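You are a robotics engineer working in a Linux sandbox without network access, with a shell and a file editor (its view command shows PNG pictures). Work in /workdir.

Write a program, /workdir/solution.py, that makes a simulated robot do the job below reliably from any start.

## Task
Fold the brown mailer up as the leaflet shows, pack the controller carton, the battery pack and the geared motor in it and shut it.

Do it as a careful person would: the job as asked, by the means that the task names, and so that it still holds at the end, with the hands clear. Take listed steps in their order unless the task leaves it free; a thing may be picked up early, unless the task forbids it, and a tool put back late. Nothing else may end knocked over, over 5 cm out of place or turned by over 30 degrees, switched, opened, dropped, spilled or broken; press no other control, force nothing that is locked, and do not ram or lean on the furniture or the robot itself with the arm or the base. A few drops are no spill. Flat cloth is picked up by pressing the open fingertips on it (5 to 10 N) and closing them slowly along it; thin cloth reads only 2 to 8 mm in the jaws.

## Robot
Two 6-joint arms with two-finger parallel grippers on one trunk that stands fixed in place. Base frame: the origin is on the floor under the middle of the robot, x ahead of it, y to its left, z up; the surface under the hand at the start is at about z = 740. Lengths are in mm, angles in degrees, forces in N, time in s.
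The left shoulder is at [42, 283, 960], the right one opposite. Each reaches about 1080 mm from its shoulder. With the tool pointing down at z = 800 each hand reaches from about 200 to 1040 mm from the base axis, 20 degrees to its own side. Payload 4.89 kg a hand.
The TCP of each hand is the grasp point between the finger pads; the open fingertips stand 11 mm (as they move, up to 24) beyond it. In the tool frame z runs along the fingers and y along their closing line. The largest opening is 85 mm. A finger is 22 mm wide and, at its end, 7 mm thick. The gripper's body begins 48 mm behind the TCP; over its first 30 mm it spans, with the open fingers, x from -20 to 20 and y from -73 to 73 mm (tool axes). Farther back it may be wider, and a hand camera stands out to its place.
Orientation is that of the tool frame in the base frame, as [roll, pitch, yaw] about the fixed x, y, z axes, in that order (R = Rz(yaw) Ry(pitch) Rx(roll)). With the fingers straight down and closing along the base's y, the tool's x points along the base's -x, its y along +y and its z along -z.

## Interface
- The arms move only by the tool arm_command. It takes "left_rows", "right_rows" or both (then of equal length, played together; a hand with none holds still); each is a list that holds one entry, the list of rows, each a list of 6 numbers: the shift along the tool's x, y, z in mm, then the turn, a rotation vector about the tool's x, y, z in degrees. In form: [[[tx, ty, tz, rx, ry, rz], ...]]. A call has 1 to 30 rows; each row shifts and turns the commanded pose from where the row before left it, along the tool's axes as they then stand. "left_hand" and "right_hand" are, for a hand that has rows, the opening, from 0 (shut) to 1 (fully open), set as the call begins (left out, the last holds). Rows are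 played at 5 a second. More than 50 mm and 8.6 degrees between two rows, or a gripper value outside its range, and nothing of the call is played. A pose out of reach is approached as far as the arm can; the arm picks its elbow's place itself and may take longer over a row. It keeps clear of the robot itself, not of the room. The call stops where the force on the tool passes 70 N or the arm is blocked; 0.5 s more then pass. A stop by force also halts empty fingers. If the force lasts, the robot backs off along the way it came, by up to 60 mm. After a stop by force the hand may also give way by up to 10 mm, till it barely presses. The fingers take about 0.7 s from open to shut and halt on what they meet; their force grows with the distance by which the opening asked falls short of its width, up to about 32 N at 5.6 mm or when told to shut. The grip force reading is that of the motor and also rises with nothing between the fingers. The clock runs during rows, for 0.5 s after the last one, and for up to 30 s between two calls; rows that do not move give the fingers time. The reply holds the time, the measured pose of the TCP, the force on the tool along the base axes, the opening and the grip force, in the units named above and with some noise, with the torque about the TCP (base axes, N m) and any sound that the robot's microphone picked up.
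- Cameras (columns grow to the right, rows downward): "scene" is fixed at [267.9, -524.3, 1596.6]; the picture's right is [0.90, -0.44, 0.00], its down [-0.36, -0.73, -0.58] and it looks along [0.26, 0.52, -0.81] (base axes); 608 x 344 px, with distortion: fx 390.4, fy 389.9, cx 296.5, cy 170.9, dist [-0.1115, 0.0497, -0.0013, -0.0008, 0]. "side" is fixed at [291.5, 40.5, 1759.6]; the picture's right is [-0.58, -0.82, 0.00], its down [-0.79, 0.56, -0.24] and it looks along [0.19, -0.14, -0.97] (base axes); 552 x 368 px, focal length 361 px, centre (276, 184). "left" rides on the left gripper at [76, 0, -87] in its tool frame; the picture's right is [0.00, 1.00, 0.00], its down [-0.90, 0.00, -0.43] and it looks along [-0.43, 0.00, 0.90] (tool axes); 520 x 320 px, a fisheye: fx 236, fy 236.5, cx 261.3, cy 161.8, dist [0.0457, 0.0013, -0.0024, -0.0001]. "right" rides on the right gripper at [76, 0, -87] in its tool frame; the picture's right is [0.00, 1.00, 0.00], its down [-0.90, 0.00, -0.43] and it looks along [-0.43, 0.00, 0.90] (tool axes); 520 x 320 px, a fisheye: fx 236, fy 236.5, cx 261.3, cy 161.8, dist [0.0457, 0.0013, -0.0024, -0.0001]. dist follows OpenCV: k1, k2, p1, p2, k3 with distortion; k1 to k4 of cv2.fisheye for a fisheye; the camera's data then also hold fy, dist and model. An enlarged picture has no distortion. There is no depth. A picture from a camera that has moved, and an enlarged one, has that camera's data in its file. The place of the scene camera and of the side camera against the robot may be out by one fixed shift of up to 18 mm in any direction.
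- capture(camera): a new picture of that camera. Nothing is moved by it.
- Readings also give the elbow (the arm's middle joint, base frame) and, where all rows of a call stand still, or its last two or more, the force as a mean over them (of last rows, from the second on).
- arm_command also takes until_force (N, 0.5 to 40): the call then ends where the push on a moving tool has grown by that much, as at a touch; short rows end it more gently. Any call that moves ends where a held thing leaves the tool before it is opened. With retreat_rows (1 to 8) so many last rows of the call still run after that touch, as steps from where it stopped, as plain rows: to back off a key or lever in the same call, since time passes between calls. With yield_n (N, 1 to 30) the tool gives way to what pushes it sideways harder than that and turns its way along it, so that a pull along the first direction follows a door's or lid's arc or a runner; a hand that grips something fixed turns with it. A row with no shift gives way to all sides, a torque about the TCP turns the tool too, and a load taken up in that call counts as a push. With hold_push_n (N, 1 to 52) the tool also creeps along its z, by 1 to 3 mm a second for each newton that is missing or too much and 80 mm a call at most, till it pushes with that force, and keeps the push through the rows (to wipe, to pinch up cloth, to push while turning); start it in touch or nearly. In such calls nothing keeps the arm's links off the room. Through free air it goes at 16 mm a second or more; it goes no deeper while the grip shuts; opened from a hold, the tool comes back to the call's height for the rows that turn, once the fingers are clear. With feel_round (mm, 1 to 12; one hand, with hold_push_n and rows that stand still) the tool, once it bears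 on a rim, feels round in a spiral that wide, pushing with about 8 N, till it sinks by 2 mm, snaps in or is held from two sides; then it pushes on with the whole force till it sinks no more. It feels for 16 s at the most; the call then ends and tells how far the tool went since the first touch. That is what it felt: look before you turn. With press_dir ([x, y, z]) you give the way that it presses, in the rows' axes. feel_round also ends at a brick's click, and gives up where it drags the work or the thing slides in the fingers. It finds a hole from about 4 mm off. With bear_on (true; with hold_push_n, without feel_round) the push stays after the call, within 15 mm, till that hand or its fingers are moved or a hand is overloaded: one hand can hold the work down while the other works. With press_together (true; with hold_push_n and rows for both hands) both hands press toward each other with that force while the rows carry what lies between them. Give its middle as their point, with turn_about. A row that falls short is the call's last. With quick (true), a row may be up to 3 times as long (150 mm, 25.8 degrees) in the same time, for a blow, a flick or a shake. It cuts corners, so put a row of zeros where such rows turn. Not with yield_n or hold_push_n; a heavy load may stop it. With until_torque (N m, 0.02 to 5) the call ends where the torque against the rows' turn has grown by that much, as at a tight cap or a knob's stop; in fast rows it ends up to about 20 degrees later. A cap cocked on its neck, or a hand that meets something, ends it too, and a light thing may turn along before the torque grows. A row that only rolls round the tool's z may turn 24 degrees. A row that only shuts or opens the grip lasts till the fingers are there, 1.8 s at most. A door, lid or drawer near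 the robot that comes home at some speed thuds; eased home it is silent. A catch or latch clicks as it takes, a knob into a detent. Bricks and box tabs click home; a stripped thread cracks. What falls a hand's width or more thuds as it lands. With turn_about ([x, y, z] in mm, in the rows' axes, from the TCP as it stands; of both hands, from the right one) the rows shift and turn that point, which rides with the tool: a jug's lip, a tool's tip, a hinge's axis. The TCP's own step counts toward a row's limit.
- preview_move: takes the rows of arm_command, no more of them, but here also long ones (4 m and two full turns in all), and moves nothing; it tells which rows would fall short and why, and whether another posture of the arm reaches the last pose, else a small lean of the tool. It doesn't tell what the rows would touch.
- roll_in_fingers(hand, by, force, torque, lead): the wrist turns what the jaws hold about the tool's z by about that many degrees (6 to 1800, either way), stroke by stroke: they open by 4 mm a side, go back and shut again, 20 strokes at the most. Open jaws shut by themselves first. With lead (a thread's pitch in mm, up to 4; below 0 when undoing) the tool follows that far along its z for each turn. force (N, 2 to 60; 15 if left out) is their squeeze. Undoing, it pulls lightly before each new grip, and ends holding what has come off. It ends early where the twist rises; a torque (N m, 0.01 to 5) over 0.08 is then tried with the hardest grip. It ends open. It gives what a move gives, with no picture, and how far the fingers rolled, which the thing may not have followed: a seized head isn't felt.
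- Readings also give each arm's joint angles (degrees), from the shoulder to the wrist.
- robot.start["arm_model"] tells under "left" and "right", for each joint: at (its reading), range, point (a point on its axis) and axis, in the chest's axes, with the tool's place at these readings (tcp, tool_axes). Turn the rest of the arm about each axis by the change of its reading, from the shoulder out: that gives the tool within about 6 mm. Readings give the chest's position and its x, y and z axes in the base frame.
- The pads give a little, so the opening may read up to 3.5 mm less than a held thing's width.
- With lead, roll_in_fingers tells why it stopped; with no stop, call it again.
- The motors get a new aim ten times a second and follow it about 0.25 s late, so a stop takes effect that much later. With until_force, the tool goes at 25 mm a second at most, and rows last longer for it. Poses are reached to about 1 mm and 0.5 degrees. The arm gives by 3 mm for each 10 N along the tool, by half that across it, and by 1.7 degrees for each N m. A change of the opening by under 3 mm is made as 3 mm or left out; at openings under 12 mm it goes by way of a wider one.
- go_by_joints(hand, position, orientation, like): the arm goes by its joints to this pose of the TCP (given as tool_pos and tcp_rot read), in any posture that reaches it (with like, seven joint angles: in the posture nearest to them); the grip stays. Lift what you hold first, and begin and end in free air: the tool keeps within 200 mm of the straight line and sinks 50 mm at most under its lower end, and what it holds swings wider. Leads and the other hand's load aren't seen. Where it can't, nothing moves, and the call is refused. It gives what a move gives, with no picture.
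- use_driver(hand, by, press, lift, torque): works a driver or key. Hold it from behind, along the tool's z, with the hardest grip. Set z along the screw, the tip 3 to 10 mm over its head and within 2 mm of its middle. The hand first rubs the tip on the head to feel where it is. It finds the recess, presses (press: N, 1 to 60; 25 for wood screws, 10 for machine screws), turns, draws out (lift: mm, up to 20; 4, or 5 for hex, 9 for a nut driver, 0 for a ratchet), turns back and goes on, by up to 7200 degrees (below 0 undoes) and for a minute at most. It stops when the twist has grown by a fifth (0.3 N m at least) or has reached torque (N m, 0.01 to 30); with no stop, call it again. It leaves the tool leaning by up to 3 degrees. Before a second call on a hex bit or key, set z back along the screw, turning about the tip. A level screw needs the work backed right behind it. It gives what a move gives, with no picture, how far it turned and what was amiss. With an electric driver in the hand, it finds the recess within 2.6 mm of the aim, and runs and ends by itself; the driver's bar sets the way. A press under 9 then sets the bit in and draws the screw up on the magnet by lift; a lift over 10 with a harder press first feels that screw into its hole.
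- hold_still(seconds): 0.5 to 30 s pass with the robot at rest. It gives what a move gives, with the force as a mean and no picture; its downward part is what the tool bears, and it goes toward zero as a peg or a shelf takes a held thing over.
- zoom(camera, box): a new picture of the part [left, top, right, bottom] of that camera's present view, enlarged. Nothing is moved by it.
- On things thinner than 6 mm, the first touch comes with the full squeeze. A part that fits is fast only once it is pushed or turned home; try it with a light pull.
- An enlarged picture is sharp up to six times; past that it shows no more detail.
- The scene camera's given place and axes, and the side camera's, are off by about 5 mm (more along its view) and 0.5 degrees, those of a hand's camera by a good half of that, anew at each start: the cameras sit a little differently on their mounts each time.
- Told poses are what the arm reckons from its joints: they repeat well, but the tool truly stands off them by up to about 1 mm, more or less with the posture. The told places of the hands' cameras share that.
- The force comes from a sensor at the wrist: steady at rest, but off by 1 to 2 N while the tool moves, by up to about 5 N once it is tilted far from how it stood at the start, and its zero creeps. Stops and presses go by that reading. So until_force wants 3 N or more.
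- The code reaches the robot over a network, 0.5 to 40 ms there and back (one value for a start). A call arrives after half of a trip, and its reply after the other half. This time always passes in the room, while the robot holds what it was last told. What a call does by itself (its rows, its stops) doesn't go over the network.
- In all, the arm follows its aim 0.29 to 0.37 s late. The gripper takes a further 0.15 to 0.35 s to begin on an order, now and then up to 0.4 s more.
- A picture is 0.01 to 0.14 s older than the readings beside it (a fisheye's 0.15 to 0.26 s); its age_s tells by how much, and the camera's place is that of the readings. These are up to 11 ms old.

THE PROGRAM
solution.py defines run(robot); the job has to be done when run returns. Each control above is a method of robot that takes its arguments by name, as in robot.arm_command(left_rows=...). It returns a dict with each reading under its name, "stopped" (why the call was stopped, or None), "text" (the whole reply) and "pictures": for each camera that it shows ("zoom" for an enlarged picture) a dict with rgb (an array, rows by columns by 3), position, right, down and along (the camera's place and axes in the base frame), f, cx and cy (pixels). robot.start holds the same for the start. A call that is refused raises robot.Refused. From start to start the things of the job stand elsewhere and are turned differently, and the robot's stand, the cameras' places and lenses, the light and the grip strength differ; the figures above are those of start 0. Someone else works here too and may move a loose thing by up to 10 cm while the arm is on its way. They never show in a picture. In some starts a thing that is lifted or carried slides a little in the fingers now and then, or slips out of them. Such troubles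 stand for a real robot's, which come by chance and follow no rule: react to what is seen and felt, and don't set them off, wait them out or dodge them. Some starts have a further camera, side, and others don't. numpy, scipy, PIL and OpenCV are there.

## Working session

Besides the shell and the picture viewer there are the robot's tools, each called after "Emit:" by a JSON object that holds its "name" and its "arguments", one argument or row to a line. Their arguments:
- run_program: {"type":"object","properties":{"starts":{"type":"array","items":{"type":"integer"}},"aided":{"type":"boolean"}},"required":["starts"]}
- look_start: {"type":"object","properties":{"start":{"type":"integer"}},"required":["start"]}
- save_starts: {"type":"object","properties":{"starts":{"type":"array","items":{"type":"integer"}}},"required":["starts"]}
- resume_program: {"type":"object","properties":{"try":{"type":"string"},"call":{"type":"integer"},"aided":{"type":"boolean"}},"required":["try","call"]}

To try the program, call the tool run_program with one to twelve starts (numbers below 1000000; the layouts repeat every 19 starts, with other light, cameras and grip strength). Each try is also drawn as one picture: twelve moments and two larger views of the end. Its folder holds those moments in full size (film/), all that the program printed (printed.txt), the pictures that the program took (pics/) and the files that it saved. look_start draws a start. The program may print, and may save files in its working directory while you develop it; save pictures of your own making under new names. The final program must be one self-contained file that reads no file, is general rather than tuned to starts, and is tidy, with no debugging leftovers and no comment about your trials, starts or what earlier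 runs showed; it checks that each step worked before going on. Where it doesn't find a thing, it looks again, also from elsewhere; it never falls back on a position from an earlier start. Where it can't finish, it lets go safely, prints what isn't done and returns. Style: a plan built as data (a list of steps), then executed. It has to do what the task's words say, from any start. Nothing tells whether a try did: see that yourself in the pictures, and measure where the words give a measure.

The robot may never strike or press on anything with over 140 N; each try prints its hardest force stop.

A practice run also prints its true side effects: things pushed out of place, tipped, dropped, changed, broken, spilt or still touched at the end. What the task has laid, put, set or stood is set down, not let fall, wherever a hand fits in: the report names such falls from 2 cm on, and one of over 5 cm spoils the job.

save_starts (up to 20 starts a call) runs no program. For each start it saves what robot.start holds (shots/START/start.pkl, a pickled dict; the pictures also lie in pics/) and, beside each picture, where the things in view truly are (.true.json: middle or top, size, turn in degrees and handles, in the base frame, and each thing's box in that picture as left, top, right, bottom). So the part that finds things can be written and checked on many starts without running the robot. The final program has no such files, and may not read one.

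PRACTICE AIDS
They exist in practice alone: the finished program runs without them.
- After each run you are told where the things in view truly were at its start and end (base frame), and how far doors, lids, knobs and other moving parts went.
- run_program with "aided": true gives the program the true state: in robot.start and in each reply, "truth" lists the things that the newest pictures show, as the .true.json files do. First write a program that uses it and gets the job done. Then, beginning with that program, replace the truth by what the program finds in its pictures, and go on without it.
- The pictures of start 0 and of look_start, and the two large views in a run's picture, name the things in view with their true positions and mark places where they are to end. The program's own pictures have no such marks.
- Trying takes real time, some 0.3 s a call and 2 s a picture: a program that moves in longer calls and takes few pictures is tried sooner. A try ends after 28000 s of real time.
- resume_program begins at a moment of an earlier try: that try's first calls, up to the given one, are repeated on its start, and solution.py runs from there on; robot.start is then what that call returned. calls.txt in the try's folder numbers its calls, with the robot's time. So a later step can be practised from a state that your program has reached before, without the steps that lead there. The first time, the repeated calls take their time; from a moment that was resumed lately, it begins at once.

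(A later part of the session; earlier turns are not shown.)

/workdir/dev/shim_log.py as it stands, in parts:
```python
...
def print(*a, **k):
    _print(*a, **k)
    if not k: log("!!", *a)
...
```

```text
truly, at the end (base frame, mm): brown mailer middle [449.0, -77.0, 741.0], turned -92.0 degrees; controller carton middle [451.0, -126.0, 752.0], turned 176.0 degrees; brown mailer inside top [453.0, -78.0, 743.0], turned -92.0 degrees; battery pack middle [455.0, -24.0, 752.0], turned -2.0 degrees; geared motor middle [453.0, -71.0, 752.0], turned 177.0 degrees; brown mailer right wall top middle [446.0, -167.0, 806.0], turned to 93.1 degrees (shut 90.0, open 0.0); brown mailer left wall top middle [453.0, 13.0, 806.0], turned to 90.7 degrees (shut 90.0, open 0.0); brown mailer right lid wing middle [447.0, -160.0, 780.0], turned to 89.1 degrees (shut 90.0, open 0.0); brown mailer left lid wing middle [454.0, 5.0, 780.0], turned to 89.2 degrees (shut 90.0, open 0.0); brown mailer right outer wall middle [445.0, -171.0, 774.0], turned to 89.6 degrees (shut 90.0, open 0.0); brown mailer left outer wall middle [453.0, 16.0, 774.0], turned to 89.6 degrees (shut 90.0, open 0.0); brown mailer right inner wall middle [446.0, -164.0, 774.0], turned to 86.3 degrees (shut 90.0, open 0.0); brown mailer left inner wall middle [453.0, 9.0, 774.0], turned to 88.7 degrees (shut 90.0, open 0.0); brown mailer right back ear middle [478.0, -169.0, 772.0], turned to 89.5 degrees (shut 90.0, open 0.0); brown mailer left front ear middle [420.0, 14.0, 773.0], turned to 89.5 degrees (shut 90.0, open 0.0); brown mailer right front ear middle [413.0, -166.0, 773.0], turned to 89.5 degrees (shut 90.0, open 0.0)
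truly, parts that move: brown mailer right lid wing turns from 90 (shut) to 0 (open) degrees: 0 at the start, 0 to 154.2 on the way, 89.1 at the end; brown mailer right back ear turns from 90 (shut) to 0 (open) degrees: 0 at the start, -1.1 to 148.1 on the way, 89.5 at the end; brown mailer left inner wall turns from 90 (shut) to 0 (open) degrees: 0 at the start, 0 to 109.7 on the way, 88.7 at the end; brown mailer right wall top turns from 90 (shut) to 0 (open) degrees: 0 at the start, 0 to 99.6 on the way, 93.1 at the end; brown mailer lid turns from 90 (shut) to 0 (open) degrees: -0 at the start, -54.8 to 91.2 on the way, 91.2 at the end; brown mailer right outer wall turns from 90 (shut) to 0 (open) degrees: -0 at the start, -0 to 90.4 on the way, 89.6 at the end; brown mailer right inner wall turns from 90 (shut) to 0 (open) degrees: 0 at the start, 0 to 109.3 on the way, 86.3 at the end; brown mailer back wall turns from 90 (shut) to 0 (open) degrees: -0 at the start, -0.2 to 137 on the way, 91.1 at the end
The mailer is packed and shut.

start 731054: the program ran to its end; ended at 656 s after 390 calls; force stops 0; side effects: none; picture: runs/120_start731054/film.png
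truly, at the start (base frame, mm): brown mailer middle [399.0, 136.0, 741.0], turned -105.0 degrees; controller carton middle [377.0, -255.0, 749.0], turned 48.0 degrees; brown mailer inside top [403.0, 135.0, 743.0], turned -105.0 degrees; battery pack middle [646.0, 402.0, 749.0], turned 61.0 degrees; geared motor middle [354.0, 442.0, 749.0], turned 58.0 degrees; brown mailer right lid wing middle [549.0, -13.0, 741.0], turned to 0.0 degrees (shut 90.0, open 0.0); brown mailer right back ear middle [457.0, 1.0, 741.0], turned to 0.0 degrees (shut 90.0, open 0.0); brown mailer lid middle [575.0, 90.0, 741.0], turned to -0.0 degrees (shut 90.0, open 0.0); brown mailer tuck flap middle [658.0, 69.0, 741.0], turned to -0.0 degrees (shut 90.0, open 0.0); brown mailer back wall middle [488.0, 113.0, 741.0], turned to -0.0 degrees (shut 90.0, open 0.0); brown mailer right outer wall middle [367.0, 14.0, 741.0], turned to -0.0 degrees (shut 90.0, open 0.0); brown mailer right wall top middle [358.0, -21.0, 741.0], turned to 0.0 degrees (shut 90.0, open 0.0); leaflet middle [833.0, 66.0, 873.0], turned -87.0 degrees; brown mailer left lid wing middle [602.0, 193.0, 741.0], turned to 0.0 degrees (shut 90.0, open 0.0); brown mailer right inner wall middle [350.0, -55.0, 741.0], turned to 0.0 degrees (shut 90.0, open 0.0); brown mailer left inner wall middle [449.0, 327.0, 741.0], turned to 0.0 degrees (shut 90.0, open 0.0)
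truly, at the end (base frame, mm): brown mailer middle [455.0, 73.0, 741.0], turned -92.0 degrees; controller carton middle [454.0, 26.0, 752.0], turned -4.0 degrees; brown mailer inside top [459.0, 73.0, 743.0], turned -92.0 degrees; battery pack middle [462.0, 128.0, 752.0], turned -1.0 degrees; geared motor middle [456.0, 83.0, 752.0], turned -3.0 degrees; brown mailer right wall top middle [451.0, -17.0, 806.0], turned to 92.9 degrees (shut 90.0, open 0.0); brown mailer left wall top middle [458.0, 163.0, 806.0], turned to 91.8 degrees (shut 90.0, open 0.0); brown mailer right lid wing middle [452.0, -9.0, 780.0], turned to 89.1 degrees (shut 90.0, open 0.0); brown mailer left lid wing middle [459.0, 155.0, 780.0], turned to 89.1 degrees (shut 90.0, open 0.0); brown mailer right outer wall middle [451.0, -20.0, 774.0], turned to 89.6 degrees (shut 90.0, open 0.0); brown mailer right inner wall middle [451.0, -13.0, 774.0], turned to 86.5 degrees (shut 90.0, open 0.0); brown mailer left outer wall middle [459.0, 167.0, 774.0], turned to 89.6 degrees (shut 90.0, open 0.0); brown mailer left inner wall middle [458.0, 159.0, 774.0], turned to 87.5 degrees (shut 90.0, open 0.0); brown mailer right back ear middle [483.0, -18.0, 772.0], turned to 89.5 degrees (shut 90.0, open 0.0); brown mailer right front ear middle [418.0, -16.0, 773.0], turned to 89.5 degrees (shut 90.0, open 0.0); brown mailer left front ear middle [425.0, 165.0, 773.0], turned to 89.5 degrees (shut 90.0, open 0.0)
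truly, parts that move: brown mailer right lid wing turns from 90 (shut) to 0 (open) degrees: 0 at the start, 0 to 153.7 on the way, 89.1 at the end; brown mailer right back ear turns from 90 (shut) to 0 (open) degrees: 0 at the start, -1.3 to 148.2 on the way, 89.5 at the end; brown mailer lid turns from 90 (shut) to 0 (open) degrees: -0 at the start, -54.9 to 91.2 on the way, 91.2 at the end; brown mailer tuck flap turns from 90 (shut) to 0 (open) degrees: -0 at the start, -32.5 to 105.2 on the way, 88.4 at the end; brown mailer back wall turns from 90 (shut) to 0 (open) degrees: -0 at the start, -0.2 to 136 on the way, 91.1 at the end; brown mailer right outer wall turns from 90 (shut) to 0 (open) degrees: -0 at the start, -0 to 90.4 on the way, 89.6 at the end; brown mailer right wall top turns from 90 (shut) to 0 (open) degrees: 0 at the start, 0 to 99.1 on the way, 92.9 at the end; brown mailer left lid wing turns from 90 (shut) to 0 (open) degrees: 0 at the start, -0.5 to 150.8 on the way, 89.1 at the end
The mailer is packed and shut.

start 731055: the program ran to its end; ended at 677 s after 405 calls; force stops 0; side effects: none; picture: runs/120_start731055/film.png
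truly, at the start (base frame, mm): brown mailer middle [424.0, 11.0, 741.0], turned -113.0 degrees; controller carton middle [644.0, -244.0, 749.0], turned -69.0 degrees; brown mailer inside top [427.0, 9.0, 743.0], turned -113.0 degrees; battery pack middle [317.0, 243.0, 749.0], turned 3.0 degrees; geared motor middle [670.0, 229.0, 749.0], turned -97.0 degrees; brown mailer right lid wing middle [549.0, -159.0, 741.0], turned to 0.0 degrees (shut 90.0, open 0.0); brown mailer left inner wall middle [502.0, 192.0, 741.0], turned to 0.0 degrees (shut 90.0, open 0.0); brown mailer right back ear middle [461.0, -132.0, 741.0], turned to 0.0 degrees (shut 90.0, open 0.0); brown mailer left wall top middle [488.0, 160.0, 741.0], turned to 0.0 degrees (shut 90.0, open 0.0); brown mailer lid middle [590.0, -61.0, 741.0], turned to -0.0 degrees (shut 90.0, open 0.0); brown mailer back wall middle [508.0, -25.0, 741.0], turned to -0.0 degrees (shut 90.0, open 0.0); brown mailer left outer wall middle [474.0, 127.0, 741.0], turned to -0.0 degrees (shut 90.0, open 0.0); brown mailer tuck flap middle [670.0, -95.0, 741.0], turned to -0.0 degrees (shut 90.0, open 0.0); brown mailer right outer wall middle [374.0, -105.0, 741.0], turned to -0.0 degrees (shut 90.0, open 0.0); brown mailer right wall top middle [360.0, -138.0, 741.0], turned to 0.0 degrees (shut 90.0, open 0.0); brown mailer left back ear middle [553.0, 82.0, 741.0], turned to 0.0 degrees (shut 90.0, open 0.0)
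truly, at the end (base frame, mm): brown mailer middle [457.0, 4.0, 741.0], turned -91.0 degrees; controller carton middle [460.0, -43.0, 752.0], turned -2.0 degrees; brown mailer inside top [461.0, 4.0, 743.0], turned -91.0 degrees; battery pack middle [467.0, 59.0, 752.0], turned 1.0 degrees; geared motor middle [462.0, 12.0, 752.0], turned 180.0 degrees; brown mailer right wall top middle [456.0, -86.0, 806.0], turned to 93.0 degrees (shut 90.0, open 0.0); brown mailer left wall top middle [458.0, 94.0, 806.0], turned to 92.6 degrees (shut 90.0, open 0.0); brown mailer right lid wing middle [457.0, -78.0, 780.0], turned to 90.0 degrees (shut 90.0, open 0.0); brown mailer left lid wing middle [459.0, 87.0, 780.0], turned to 89.1 degrees (shut 90.0, open 0.0); brown mailer right outer wall middle [456.0, -89.0, 774.0], turned to 89.6 degrees (shut 90.0, open 0.0); brown mailer left outer wall middle [458.0, 98.0, 774.0], turned to 89.6 degrees (shut 90.0, open 0.0); brown mailer right inner wall middle [456.0, -82.0, 774.0], turned to 86.4 degrees (shut 90.0, open 0.0); brown mailer left inner wall middle [458.0, 91.0, 774.0], turned to 86.8 degrees (shut 90.0, open 0.0); brown mailer right back ear middle [488.0, -86.0, 772.0], turned to 89.5 degrees (shut 90.0, open 0.0); brown mailer right front ear middle [423.0, -86.0, 773.0], turned to 89.5 degrees (shut 90.0, open 0.0); brown mailer left front ear middle [425.0, 95.0, 773.0], turned to 89.5 degrees (shut 90.0, open 0.0)
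truly, parts that move: brown mailer right lid wing turns from 90 (shut) to 0 (open) degrees: 0 at the start, 0 to 155.9 on the way, 90 at the end; brown mailer left inner wall turns from 90 (shut) to 0 (open) degrees: 0 at the start, 0 to 110.3 on the way, 86.8 at the end; brown mailer right back ear turns from 90 (shut) to 0 (open) degrees: 0 at the start, -1.3 to 148.2 on the way, 89.5 at the end; brown mailer left wall top turns from 90 (shut) to 0 (open) degrees: 0 at the start, 0 to 98.2 on the way, 92.6 at the end; brown mailer lid turns from 90 (shut) to 0 (open) degrees: -0 at the start, -54.9 to 91.3 on the way, 91.3 at the end; brown mailer back wall turns from 90 (shut) to 0 (open) degrees: -0 at the start, -0.2 to 136.1 on the way, 91 at the end; brown mailer left outer wall turns from 90 (shut) to 0 (open) degrees: -0 at the start, -0.4 to 90.4 on the way, 89.6 at the end; brown mailer tuck flap turns from 90 (shut) to 0 (open) degrees: -0 at the start, -32.3 to 111 on the way, 88.3 at the end
The mailer is packed and shut.

start 731056: the program ran to its end; ended at 660 s after 387 calls; force stops 0; side effects: none; picture: runs/120_start731056/film.png
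truly, at the start (base frame, mm): brown mailer middle [372.0, -113.0, 741.0], turned -114.0 degrees; controller carton middle [408.0, -372.0, 749.0], turned 76.0 degrees; brown mailer inside top [376.0, -115.0, 743.0], turned -114.0 degrees; battery pack middle [298.0, 217.0, 749.0], turned -87.0 degrees; geared motor middle [463.0, 233.0, 749.0], turned 22.0 degrees; brown mailer tuck flap middle [616.0, -224.0, 741.0], turned to -0.0 degrees (shut 90.0, open 0.0); leaflet middle [787.0, -83.0, 873.0], turned -88.0 degrees; brown mailer right lid wing middle [494.0, -285.0, 741.0], turned to 0.0 degrees (shut 90.0, open 0.0); brown mailer lid middle [538.0, -188.0, 741.0], turned to -0.0 degrees (shut 90.0, open 0.0); brown mailer left lid wing middle [582.0, -92.0, 741.0], turned to 0.0 degrees (shut 90.0, open 0.0); brown mailer left inner wall middle [454.0, 66.0, 741.0], turned to 0.0 degrees (shut 90.0, open 0.0); brown mailer right back ear middle [407.0, -256.0, 741.0], turned to 0.0 degrees (shut 90.0, open 0.0); brown mailer back wall middle [456.0, -151.0, 741.0], turned to -0.0 degrees (shut 90.0, open 0.0); brown mailer left wall top middle [439.0, 34.0, 741.0], turned to 0.0 degrees (shut 90.0, open 0.0)
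truly, at the end (base frame, mm): brown mailer middle [449.0, -81.0, 741.0], turned -94.0 degrees; controller carton middle [447.0, -129.0, 752.0], turned -5.0 degrees; brown mailer inside top [453.0, -82.0, 743.0], turned -94.0 degrees; battery pack middle [459.0, -28.0, 752.0], turned -3.0 degrees; geared motor middle [450.0, -74.0, 752.0], turned -4.0 degrees; brown mailer left wall top middle [455.0, 9.0, 806.0], turned to 92.0 degrees (shut 90.0, open 0.0); brown mailer right wall top middle [443.0, -171.0, 806.0], turned to 92.9 degrees (shut 90.0, open 0.0); brown mailer right lid wing middle [444.0, -164.0, 780.0], turned to 89.1 degrees (shut 90.0, open 0.0); brown mailer left lid wing middle [455.0, 0.0, 780.0], turned to 90.0 degrees (shut 90.0, open 0.0); brown mailer right outer wall middle [443.0, -175.0, 774.0], turned to 89.6 degrees (shut 90.0, open 0.0); brown mailer left outer wall middle [455.0, 12.0, 774.0], turned to 89.6 degrees (shut 90.0, open 0.0); brown mailer left inner wall middle [454.0, 5.0, 774.0], turned to 87.4 degrees (shut 90.0, open 0.0); brown mailer right inner wall middle [443.0, -168.0, 774.0], turned to 86.5 degrees (shut 90.0, open 0.0); brown mailer left front ear middle [422.0, 11.0, 773.0], turned to 89.5 degrees (shut 90.0, open 0.0); brown mailer right back ear middle [475.0, -173.0, 772.0], turned to 89.5 degrees (shut 90.0, open 0.0); brown mailer right front ear middle [410.0, -169.0, 773.0], turned to 89.5 degrees (shut 90.0, open 0.0)
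truly, parts that move: brown mailer tuck flap turns from 90 (shut) to 0 (open) degrees: -0 at the start, -31.9 to 110.9 on the way, 88.4 at the end; brown mailer right lid wing turns from 90 (shut) to 0 (open) degrees: 0 at the start, 0 to 150.6 on the way, 89.1 at the end; brown mailer lid turns from 90 (shut) to 0 (open) degrees: -0 at the start, -54.3 to 91.2 on the way, 91.2 at the end; brown mailer left lid wing turns from 90 (shut) to 0 (open) degrees: 0 at the start, -0.7 to 155.9 on the way, 90 at the end; brown mailer left inner wall turns from 90 (shut) to 0 (open) degrees: 0 at the start, 0 to 110 on the way, 87.4 at the end; brown mailer right back ear turns from 90 (shut) to 0 (open) degrees: 0 at the start, -1.2 to 148.1 on the way, 89.5 at the end; brown mailer back wall turns from 90 (shut) to 0 (open) degrees: -0 at the start, -0.2 to 136.4 on the way, 91.1 at the end; brown mailer left wall top turns from 90 (shut) to 0 (open) degrees: 0 at the start, 0 to 98.3 on the way, 92 at the end
The mailer is packed and shut.

start 731057: the program ran to its end; ended at 679 s after 405 calls; force stops 0; side effects: none; picture: runs/120_start731057/film.png
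truly, at the start (base frame, mm): brown mailer middle [378.0, -56.0, 741.0], turned -69.0 degrees; controller carton middle [379.0, -414.0, 749.0], turned 74.0 degrees; brown mailer inside top [381.0, -55.0, 743.0], turned -69.0 degrees; battery pack middle [477.0, 333.0, 749.0], turned -98.0 degrees; geared motor middle [493.0, 209.0, 749.0], turned -83.0 degrees; brown mailer right back ear middle [503.0, -132.0, 741.0], turned to 0.0 degrees (shut 90.0, open 0.0); brown mailer right inner wall middle [448.0, -240.0, 741.0], turned to 0.0 degrees (shut 90.0, open 0.0); brown mailer right wall top middle [436.0, -207.0, 741.0], turned to 0.0 degrees (shut 90.0, open 0.0); brown mailer right outer wall middle [423.0, -174.0, 741.0], turned to -0.0 degrees (shut 90.0, open 0.0); brown mailer right lid wing middle [586.0, -90.0, 741.0], turned to 0.0 degrees (shut 90.0, open 0.0); brown mailer left lid wing middle [509.0, 108.0, 741.0], turned to 0.0 degrees (shut 90.0, open 0.0); brown mailer right front ear middle [335.0, -197.0, 741.0], turned to -0.0 degrees (shut 90.0, open 0.0); brown mailer back wall middle [463.0, -23.0, 741.0], turned to -0.0 degrees (shut 90.0, open 0.0); brown mailer tuck flap middle [627.0, 40.0, 741.0], turned to -0.0 degrees (shut 90.0, open 0.0); brown mailer lid middle [547.0, 9.0, 741.0], turned to -0.0 degrees (shut 90.0, open 0.0); brown mailer left back ear middle [420.0, 85.0, 741.0], turned to 0.0 degrees (shut 90.0, open 0.0)
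truly, at the end (base frame, mm): brown mailer middle [453.0, -46.0, 741.0], turned -89.0 degrees; controller carton middle [455.0, -93.0, 752.0], turned 0.0 degrees; battery pack middle [460.0, 9.0, 752.0], turned -178.0 degrees; geared motor middle [457.0, -38.0, 752.0], turned 1.0 degrees; brown mailer right wall top middle [454.0, -136.0, 806.0], turned to 93.1 degrees (shut 90.0, open 0.0); brown mailer left wall top middle [451.0, 44.0, 806.0], turned to 92.0 degrees (shut 90.0, open 0.0); brown mailer right lid wing middle [455.0, -128.0, 780.0], turned to 90.7 degrees (shut 90.0, open 0.0); brown mailer left lid wing middle [452.0, 36.0, 780.0], turned to 89.1 degrees (shut 90.0, open 0.0); brown mailer right outer wall middle [454.0, -140.0, 774.0], turned to 89.6 degrees (shut 90.0, open 0.0); brown mailer left outer wall middle [451.0, 47.0, 774.0], turned to 89.6 degrees (shut 90.0, open 0.0); brown mailer right inner wall middle [454.0, -133.0, 774.0], turned to 86.3 degrees (shut 90.0, open 0.0); brown mailer left inner wall middle [452.0, 40.0, 774.0], turned to 87.4 degrees (shut 90.0, open 0.0); brown mailer right front ear middle [421.0, -137.0, 773.0], turned to 89.5 degrees (shut 90.0, open 0.0); brown mailer left front ear middle [418.0, 43.0, 773.0], turned to 89.5 degrees (shut 90.0, open 0.0); brown mailer left back ear middle [484.0, 44.0, 772.0], turned to 89.5 degrees (shut 90.0, open 0.0); brown mailer lid middle [453.0, -46.0, 804.0], turned to 91.2 degrees (shut 90.0, open 0.0)
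truly, parts that move: brown mailer right back ear turns from 90 (shut) to 0 (open) degrees: 0 at the start, -2.5 to 150.3 on the way, 89.5 at the end; brown mailer right inner wall turns from 90 (shut) to 0 (open) degrees: 0 at the start, 0 to 108.4 on the way, 86.3 at the end; brown mailer right wall top turns from 90 (shut) to 0 (open) degrees: 0 at the start, 0 to 99.5 on the way, 93.1 at the end; brown mailer right outer wall turns from 90 (shut) to 0 (open) degrees: -0 at the start, -0.1 to 90.4 on the way, 89.6 at the end; brown mailer right lid wing turns from 90 (shut) to 0 (open) degrees: 0 at the start, -0.4 to 156.9 on the way, 90.7 at the end; brown mailer left lid wing turns from 90 (shut) to 0 (open) degrees: 0 at the start, 0 to 149.5 on the way, 89.1 at the end; brown mailer right front ear turns from 90 (shut) to 0 (open) degrees: -0 at the start, -6.6 to 149.1 on the way, 89.5 at the end; brown mailer back wall turns from 90 (shut) to 0 (open) degrees: -0 at the start, -0.1 to 136.2 on the way, 91.1 at the end
The mailer is packed and shut.

start 731058: the program ran to its end; ended at 688 s after 408 calls; force stops 0; side effects: none; picture: runs/120_start731058/film.png
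truly, at the start (base frame, mm): brown mailer middle [481.0, 49.0, 741.0], turned -126.0 degrees; controller carton middle [640.0, -241.0, 749.0], turned -90.0 degrees; brown mailer inside top [484.0, 47.0, 743.0], turned -126.0 degrees; battery pack middle [524.0, 345.0, 749.0], turned 177.0 degrees; geared motor middle [618.0, 357.0, 749.0], turned 171.0 degrees; brown mailer right lid wing middle [566.0, -143.0, 741.0], turned to 0.0 degrees (shut 90.0, open 0.0); brown mailer right back ear middle [485.0, -98.0, 741.0], turned to 0.0 degrees (shut 90.0, open 0.0); brown mailer lid middle [628.0, -57.0, 741.0], turned to -0.0 degrees (shut 90.0, open 0.0); brown mailer back wall middle [555.0, -4.0, 741.0], turned to -0.0 degrees (shut 90.0, open 0.0); brown mailer tuck flap middle [697.0, -108.0, 741.0], turned to -0.0 degrees (shut 90.0, open 0.0); brown mailer right outer wall middle [407.0, -53.0, 741.0], turned to -0.0 degrees (shut 90.0, open 0.0); brown mailer right wall top middle [386.0, -82.0, 741.0], turned to 0.0 degrees (shut 90.0, open 0.0); brown mailer left lid wing middle [690.0, 28.0, 741.0], turned to 0.0 degrees (shut 90.0, open 0.0); brown mailer left inner wall middle [596.0, 209.0, 741.0], turned to 0.0 degrees (shut 90.0, open 0.0); brown mailer left back ear middle [622.0, 91.0, 741.0], turned to 0.0 degrees (shut 90.0, open 0.0); brown mailer right inner wall middle [365.0, -110.0, 741.0], turned to 0.0 degrees (shut 90.0, open 0.0)
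truly, at the end (base frame, mm): brown mailer middle [445.0, 34.0, 741.0], turned -93.0 degrees; controller carton middle [444.0, -15.0, 752.0], turned -4.0 degrees; brown mailer inside top [449.0, 34.0, 743.0], turned -93.0 degrees; battery pack middle [451.0, 87.0, 752.0], turned 178.0 degrees; geared motor middle [446.0, 39.0, 752.0], turned 177.0 degrees; brown mailer left wall top middle [450.0, 124.0, 806.0], turned to 92.2 degrees (shut 90.0, open 0.0); brown mailer right wall top middle [441.0, -56.0, 806.0], turned to 93.5 degrees (shut 90.0, open 0.0); brown mailer left lid wing middle [451.0, 116.0, 780.0], turned to 89.1 degrees (shut 90.0, open 0.0); brown mailer right lid wing middle [442.0, -48.0, 780.0], turned to 89.6 degrees (shut 90.0, open 0.0); brown mailer left outer wall middle [451.0, 128.0, 774.0], turned to 89.6 degrees (shut 90.0, open 0.0); brown mailer right outer wall middle [440.0, -59.0, 774.0], turned to 89.6 degrees (shut 90.0, open 0.0); brown mailer left inner wall middle [450.0, 120.0, 774.0], turned to 87.2 degrees (shut 90.0, open 0.0); brown mailer right inner wall middle [441.0, -52.0, 774.0], turned to 85.9 degrees (shut 90.0, open 0.0); brown mailer left front ear middle [417.0, 126.0, 773.0], turned to 89.5 degrees (shut 90.0, open 0.0); brown mailer right back ear middle [473.0, -57.0, 772.0], turned to 89.5 degrees (shut 90.0, open 0.0); brown mailer right front ear middle [408.0, -54.0, 773.0], turned to 89.5 degrees (shut 90.0, open 0.0)
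truly, parts that move: brown mailer right lid wing turns from 90 (shut) to 0 (open) degrees: 0 at the start, 0 to 155.2 on the way, 89.6 at the end; brown mailer right back ear turns from 90 (shut) to 0 (open) degrees: 0 at the start, -1.2 to 149.3 on the way, 89.5 at the end; brown mailer lid turns from 90 (shut) to 0 (open) degrees: -0 at the start, -54.3 to 91.2 on the way, 91.2 at the end; brown mailer back wall turns from 90 (shut) to 0 (open) degrees: -0 at the start, -0.2 to 136.2 on the way, 91.1 at the end; brown mailer tuck flap turns from 90 (shut) to 0 (open) degrees: -0 at the start, -32.4 to 109.6 on the way, 88.4 at the end; brown mailer right outer wall turns from 90 (shut) to 0 (open) degrees: -0 at the start, -0 to 90.4 on the way, 89.6 at the end; brown mailer right wall top turns from 90 (shut) to 0 (open) degrees: 0 at the start, 0 to 99.6 on the way, 93.5 at the end; brown mailer left lid wing turns from 90 (shut) to 0 (open) degrees: 0 at the start, -1 to 153.1 on the way, 89.1 at the end
The mailer is packed and shut.

start 731065: the program ran to its end; ended at 689 s after 407 calls; force stops 0; side effects: none; picture: runs/120_start731065/film.png
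truly, at the start (base frame, mm): brown mailer middle [572.0, -88.0, 741.0], turned -75.0 degrees; controller carton middle [687.0, -423.0, 749.0], turned -174.0 degrees; brown mailer inside top [576.0, -87.0, 743.0], turned -75.0 degrees; battery pack middle [574.0, 381.0, 749.0], turned 36.0 degrees; geared motor middle [817.0, 127.0, 749.0], turned 99.0 degrees; brown mailer left inner wall middle [519.0, 102.0, 741.0], turned to 0.0 degrees (shut 90.0, open 0.0); brown mailer left wall top middle [529.0, 68.0, 741.0], turned to 0.0 degrees (shut 90.0, open 0.0); brown mailer right inner wall middle [624.0, -278.0, 741.0], turned to 0.0 degrees (shut 90.0, open 0.0); brown mailer left outer wall middle [538.0, 33.0, 741.0], turned to -0.0 degrees (shut 90.0, open 0.0); brown mailer right wall top middle [615.0, -244.0, 741.0], turned to 0.0 degrees (shut 90.0, open 0.0); brown mailer left back ear middle [628.0, 48.0, 741.0], turned to 0.0 degrees (shut 90.0, open 0.0); brown mailer right outer wall middle [605.0, -210.0, 741.0], turned to -0.0 degrees (shut 90.0, open 0.0); brown mailer right front ear middle [516.0, -224.0, 741.0], turned to -0.0 degrees (shut 90.0, open 0.0); brown mailer left front ear middle [454.0, 0.0, 741.0], turned to -0.0 degrees (shut 90.0, open 0.0); brown mailer right back ear middle [690.0, -176.0, 741.0], turned to 0.0 degrees (shut 90.0, open 0.0); brown mailer left lid wing middle [719.0, 63.0, 741.0], turned to 0.0 degrees (shut 90.0, open 0.0)
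truly, at the end (base frame, mm): brown mailer middle [515.0, -75.0, 741.0], turned -92.0 degrees; controller carton middle [516.0, -122.0, 752.0], turned 177.0 degrees; brown mailer inside top [519.0, -75.0, 743.0], turned -92.0 degrees; geared motor middle [518.0, -68.0, 752.0], turned 179.0 degrees; brown mailer right wall top middle [513.0, -165.0, 806.0], turned to 93.5 degrees (shut 90.0, open 0.0); brown mailer left wall top middle [518.0, 15.0, 806.0], turned to 91.6 degrees (shut 90.0, open 0.0); brown mailer right lid wing middle [514.0, -157.0, 780.0], turned to 89.8 degrees (shut 90.0, open 0.0); brown mailer left lid wing middle [519.0, 7.0, 780.0], turned to 89.1 degrees (shut 90.0, open 0.0); brown mailer right outer wall middle [512.0, -169.0, 774.0], turned to 89.6 degrees (shut 90.0, open 0.0); brown mailer left outer wall middle [518.0, 18.0, 774.0], turned to 89.6 degrees (shut 90.0, open 0.0); brown mailer right inner wall middle [513.0, -161.0, 774.0], turned to 85.8 degrees (shut 90.0, open 0.0); brown mailer left inner wall middle [518.0, 11.0, 774.0], turned to 87.7 degrees (shut 90.0, open 0.0); brown mailer right back ear middle [545.0, -166.0, 772.0], turned to 89.5 degrees (shut 90.0, open 0.0); brown mailer right front ear middle [480.0, -164.0, 773.0], turned to 89.5 degrees (shut 90.0, open 0.0); brown mailer left front ear middle [485.0, 16.0, 773.0], turned to 89.5 degrees (shut 90.0, open 0.0); brown mailer left back ear middle [550.0, 14.0, 772.0], turned to 89.5 degrees (shut 90.0, open 0.0)
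truly, parts that move: brown mailer left inner wall turns from 90 (shut) to 0 (open) degrees: 0 at the start, 0 to 109.3 on the way, 87.7 at the end; brown mailer left wall top turns from 90 (shut) to 0 (open) degrees: 0 at the start, 0 to 94.8 on the way, 91.6 at the end; brown mailer right inner wall turns from 90 (shut) to 0 (open) degrees: 0 at the start, 0 to 108.1 on the way, 85.8 at the end; brown mailer left outer wall turns from 90 (shut) to 0 (open) degrees: -0 at the start, -0 to 90.4 on the way, 89.6 at the end; brown mailer right wall top turns from 90 (shut) to 0 (open) degrees: 0 at the start, 0 to 99.4 on the way, 93.5 at the end; brown mailer left back ear turns from 90 (shut) to 0 (open) degrees: 0 at the start, -0.8 to 145.8 on the way, 89.5 at the end; brown mailer right outer wall turns from 90 (shut) to 0 (open) degrees: -0 at the start, -0.1 to 90.4 on the way, 89.6 at the end; brown mailer right front ear turns from 90 (shut) to 0 (open) degrees: -0 at the start, -4.4 to 149.8 on the way, 89.5 at the end
The mailer is packed and shut.
```

```bash
cd /workdir && cmp solution.py dev/solution_v5.py && echo same && python -c "import ast;ast.parse(open('solution.py').read());print('ok')" && wc -l solution.py && grep -nE "open\(|pickle|truth|imwrite|\.save\(" solution.py; ls runs | grep '^120_'; tail -n 5 runs/120_start731065/printed.txt; tail -n 5 runs/120_start731052/printed.txt
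```

```text
same
ok
1400 solution.py
675:def has_sprung_open(job, hand):
790:    if has_sprung_open(job, hand):
834:    if has_sprung_open(job, hand):
120_start731048
120_start731049
120_start731050
120_start731051
120_start731052
120_start731053
120_start731054
120_start731055
120_start731056
120_start731057
120_start731058
120_start731065
The mailer is packed and shut.
fold the front wall up: stopped in row 3 (left hand): the force on the tool passed its limit at 70 N (the readings are from after the stop); the commanded pose is now the measured one
fold the front wall up: the front wall stands at 11 degrees
pack the controller carton: the controller carton is not in the jaws
The mailer is packed and shut.
```

View /workdir/runs/120_start731065/film.png

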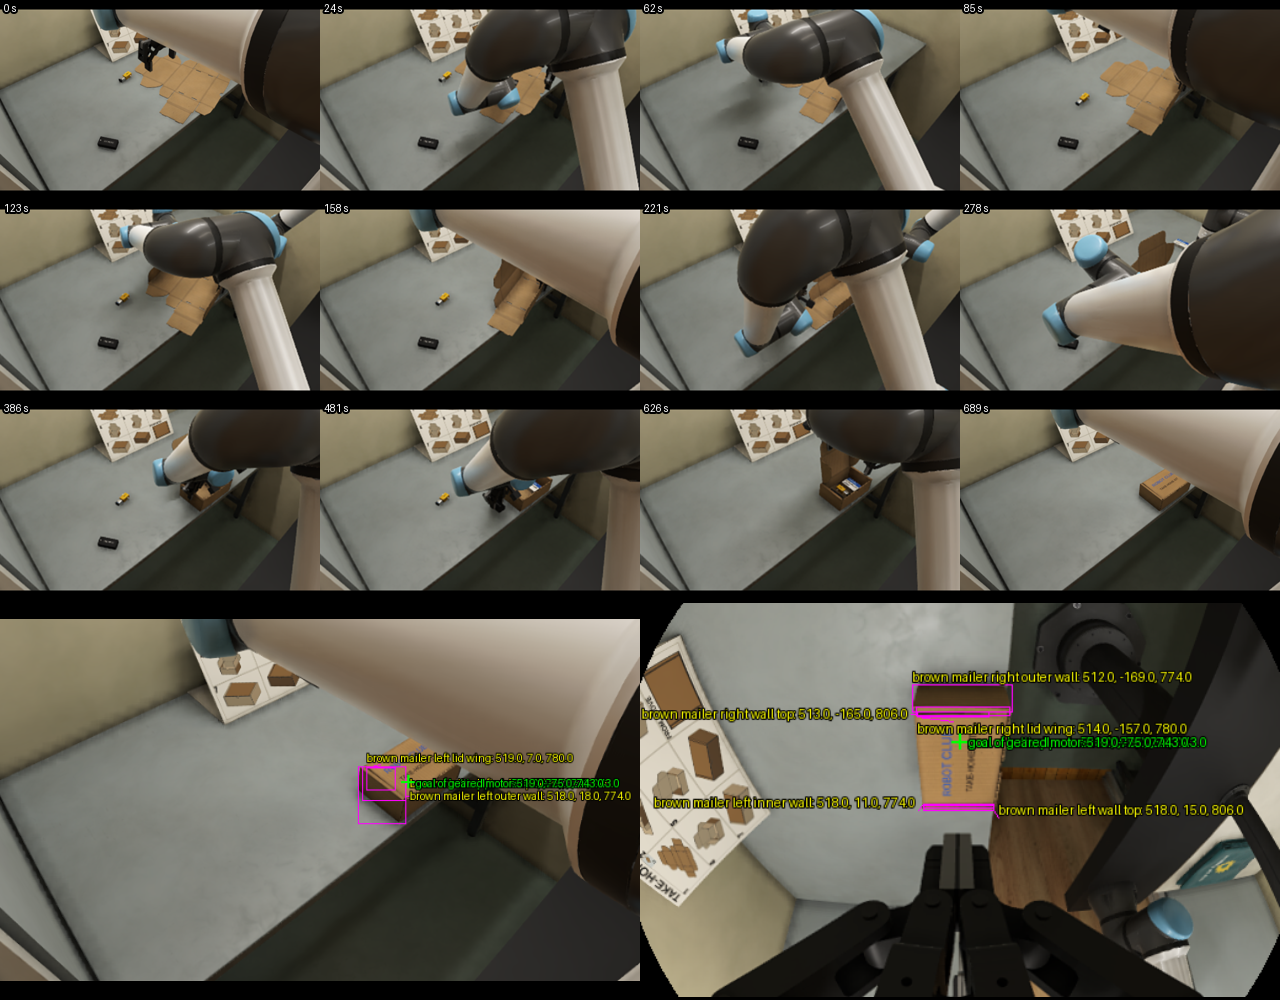

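View /workdir/runs/120_start731052/film.png

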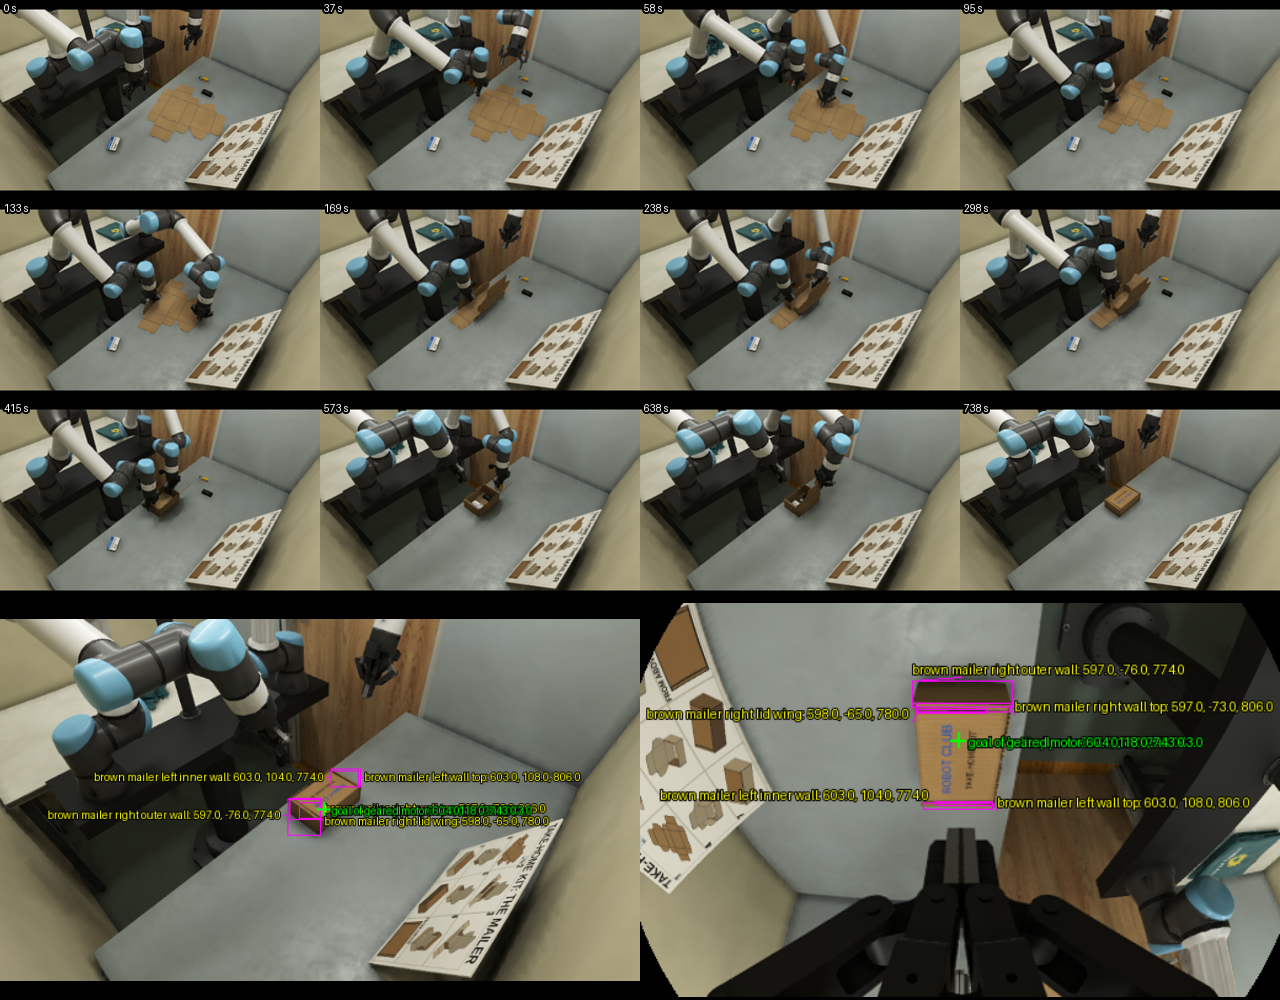

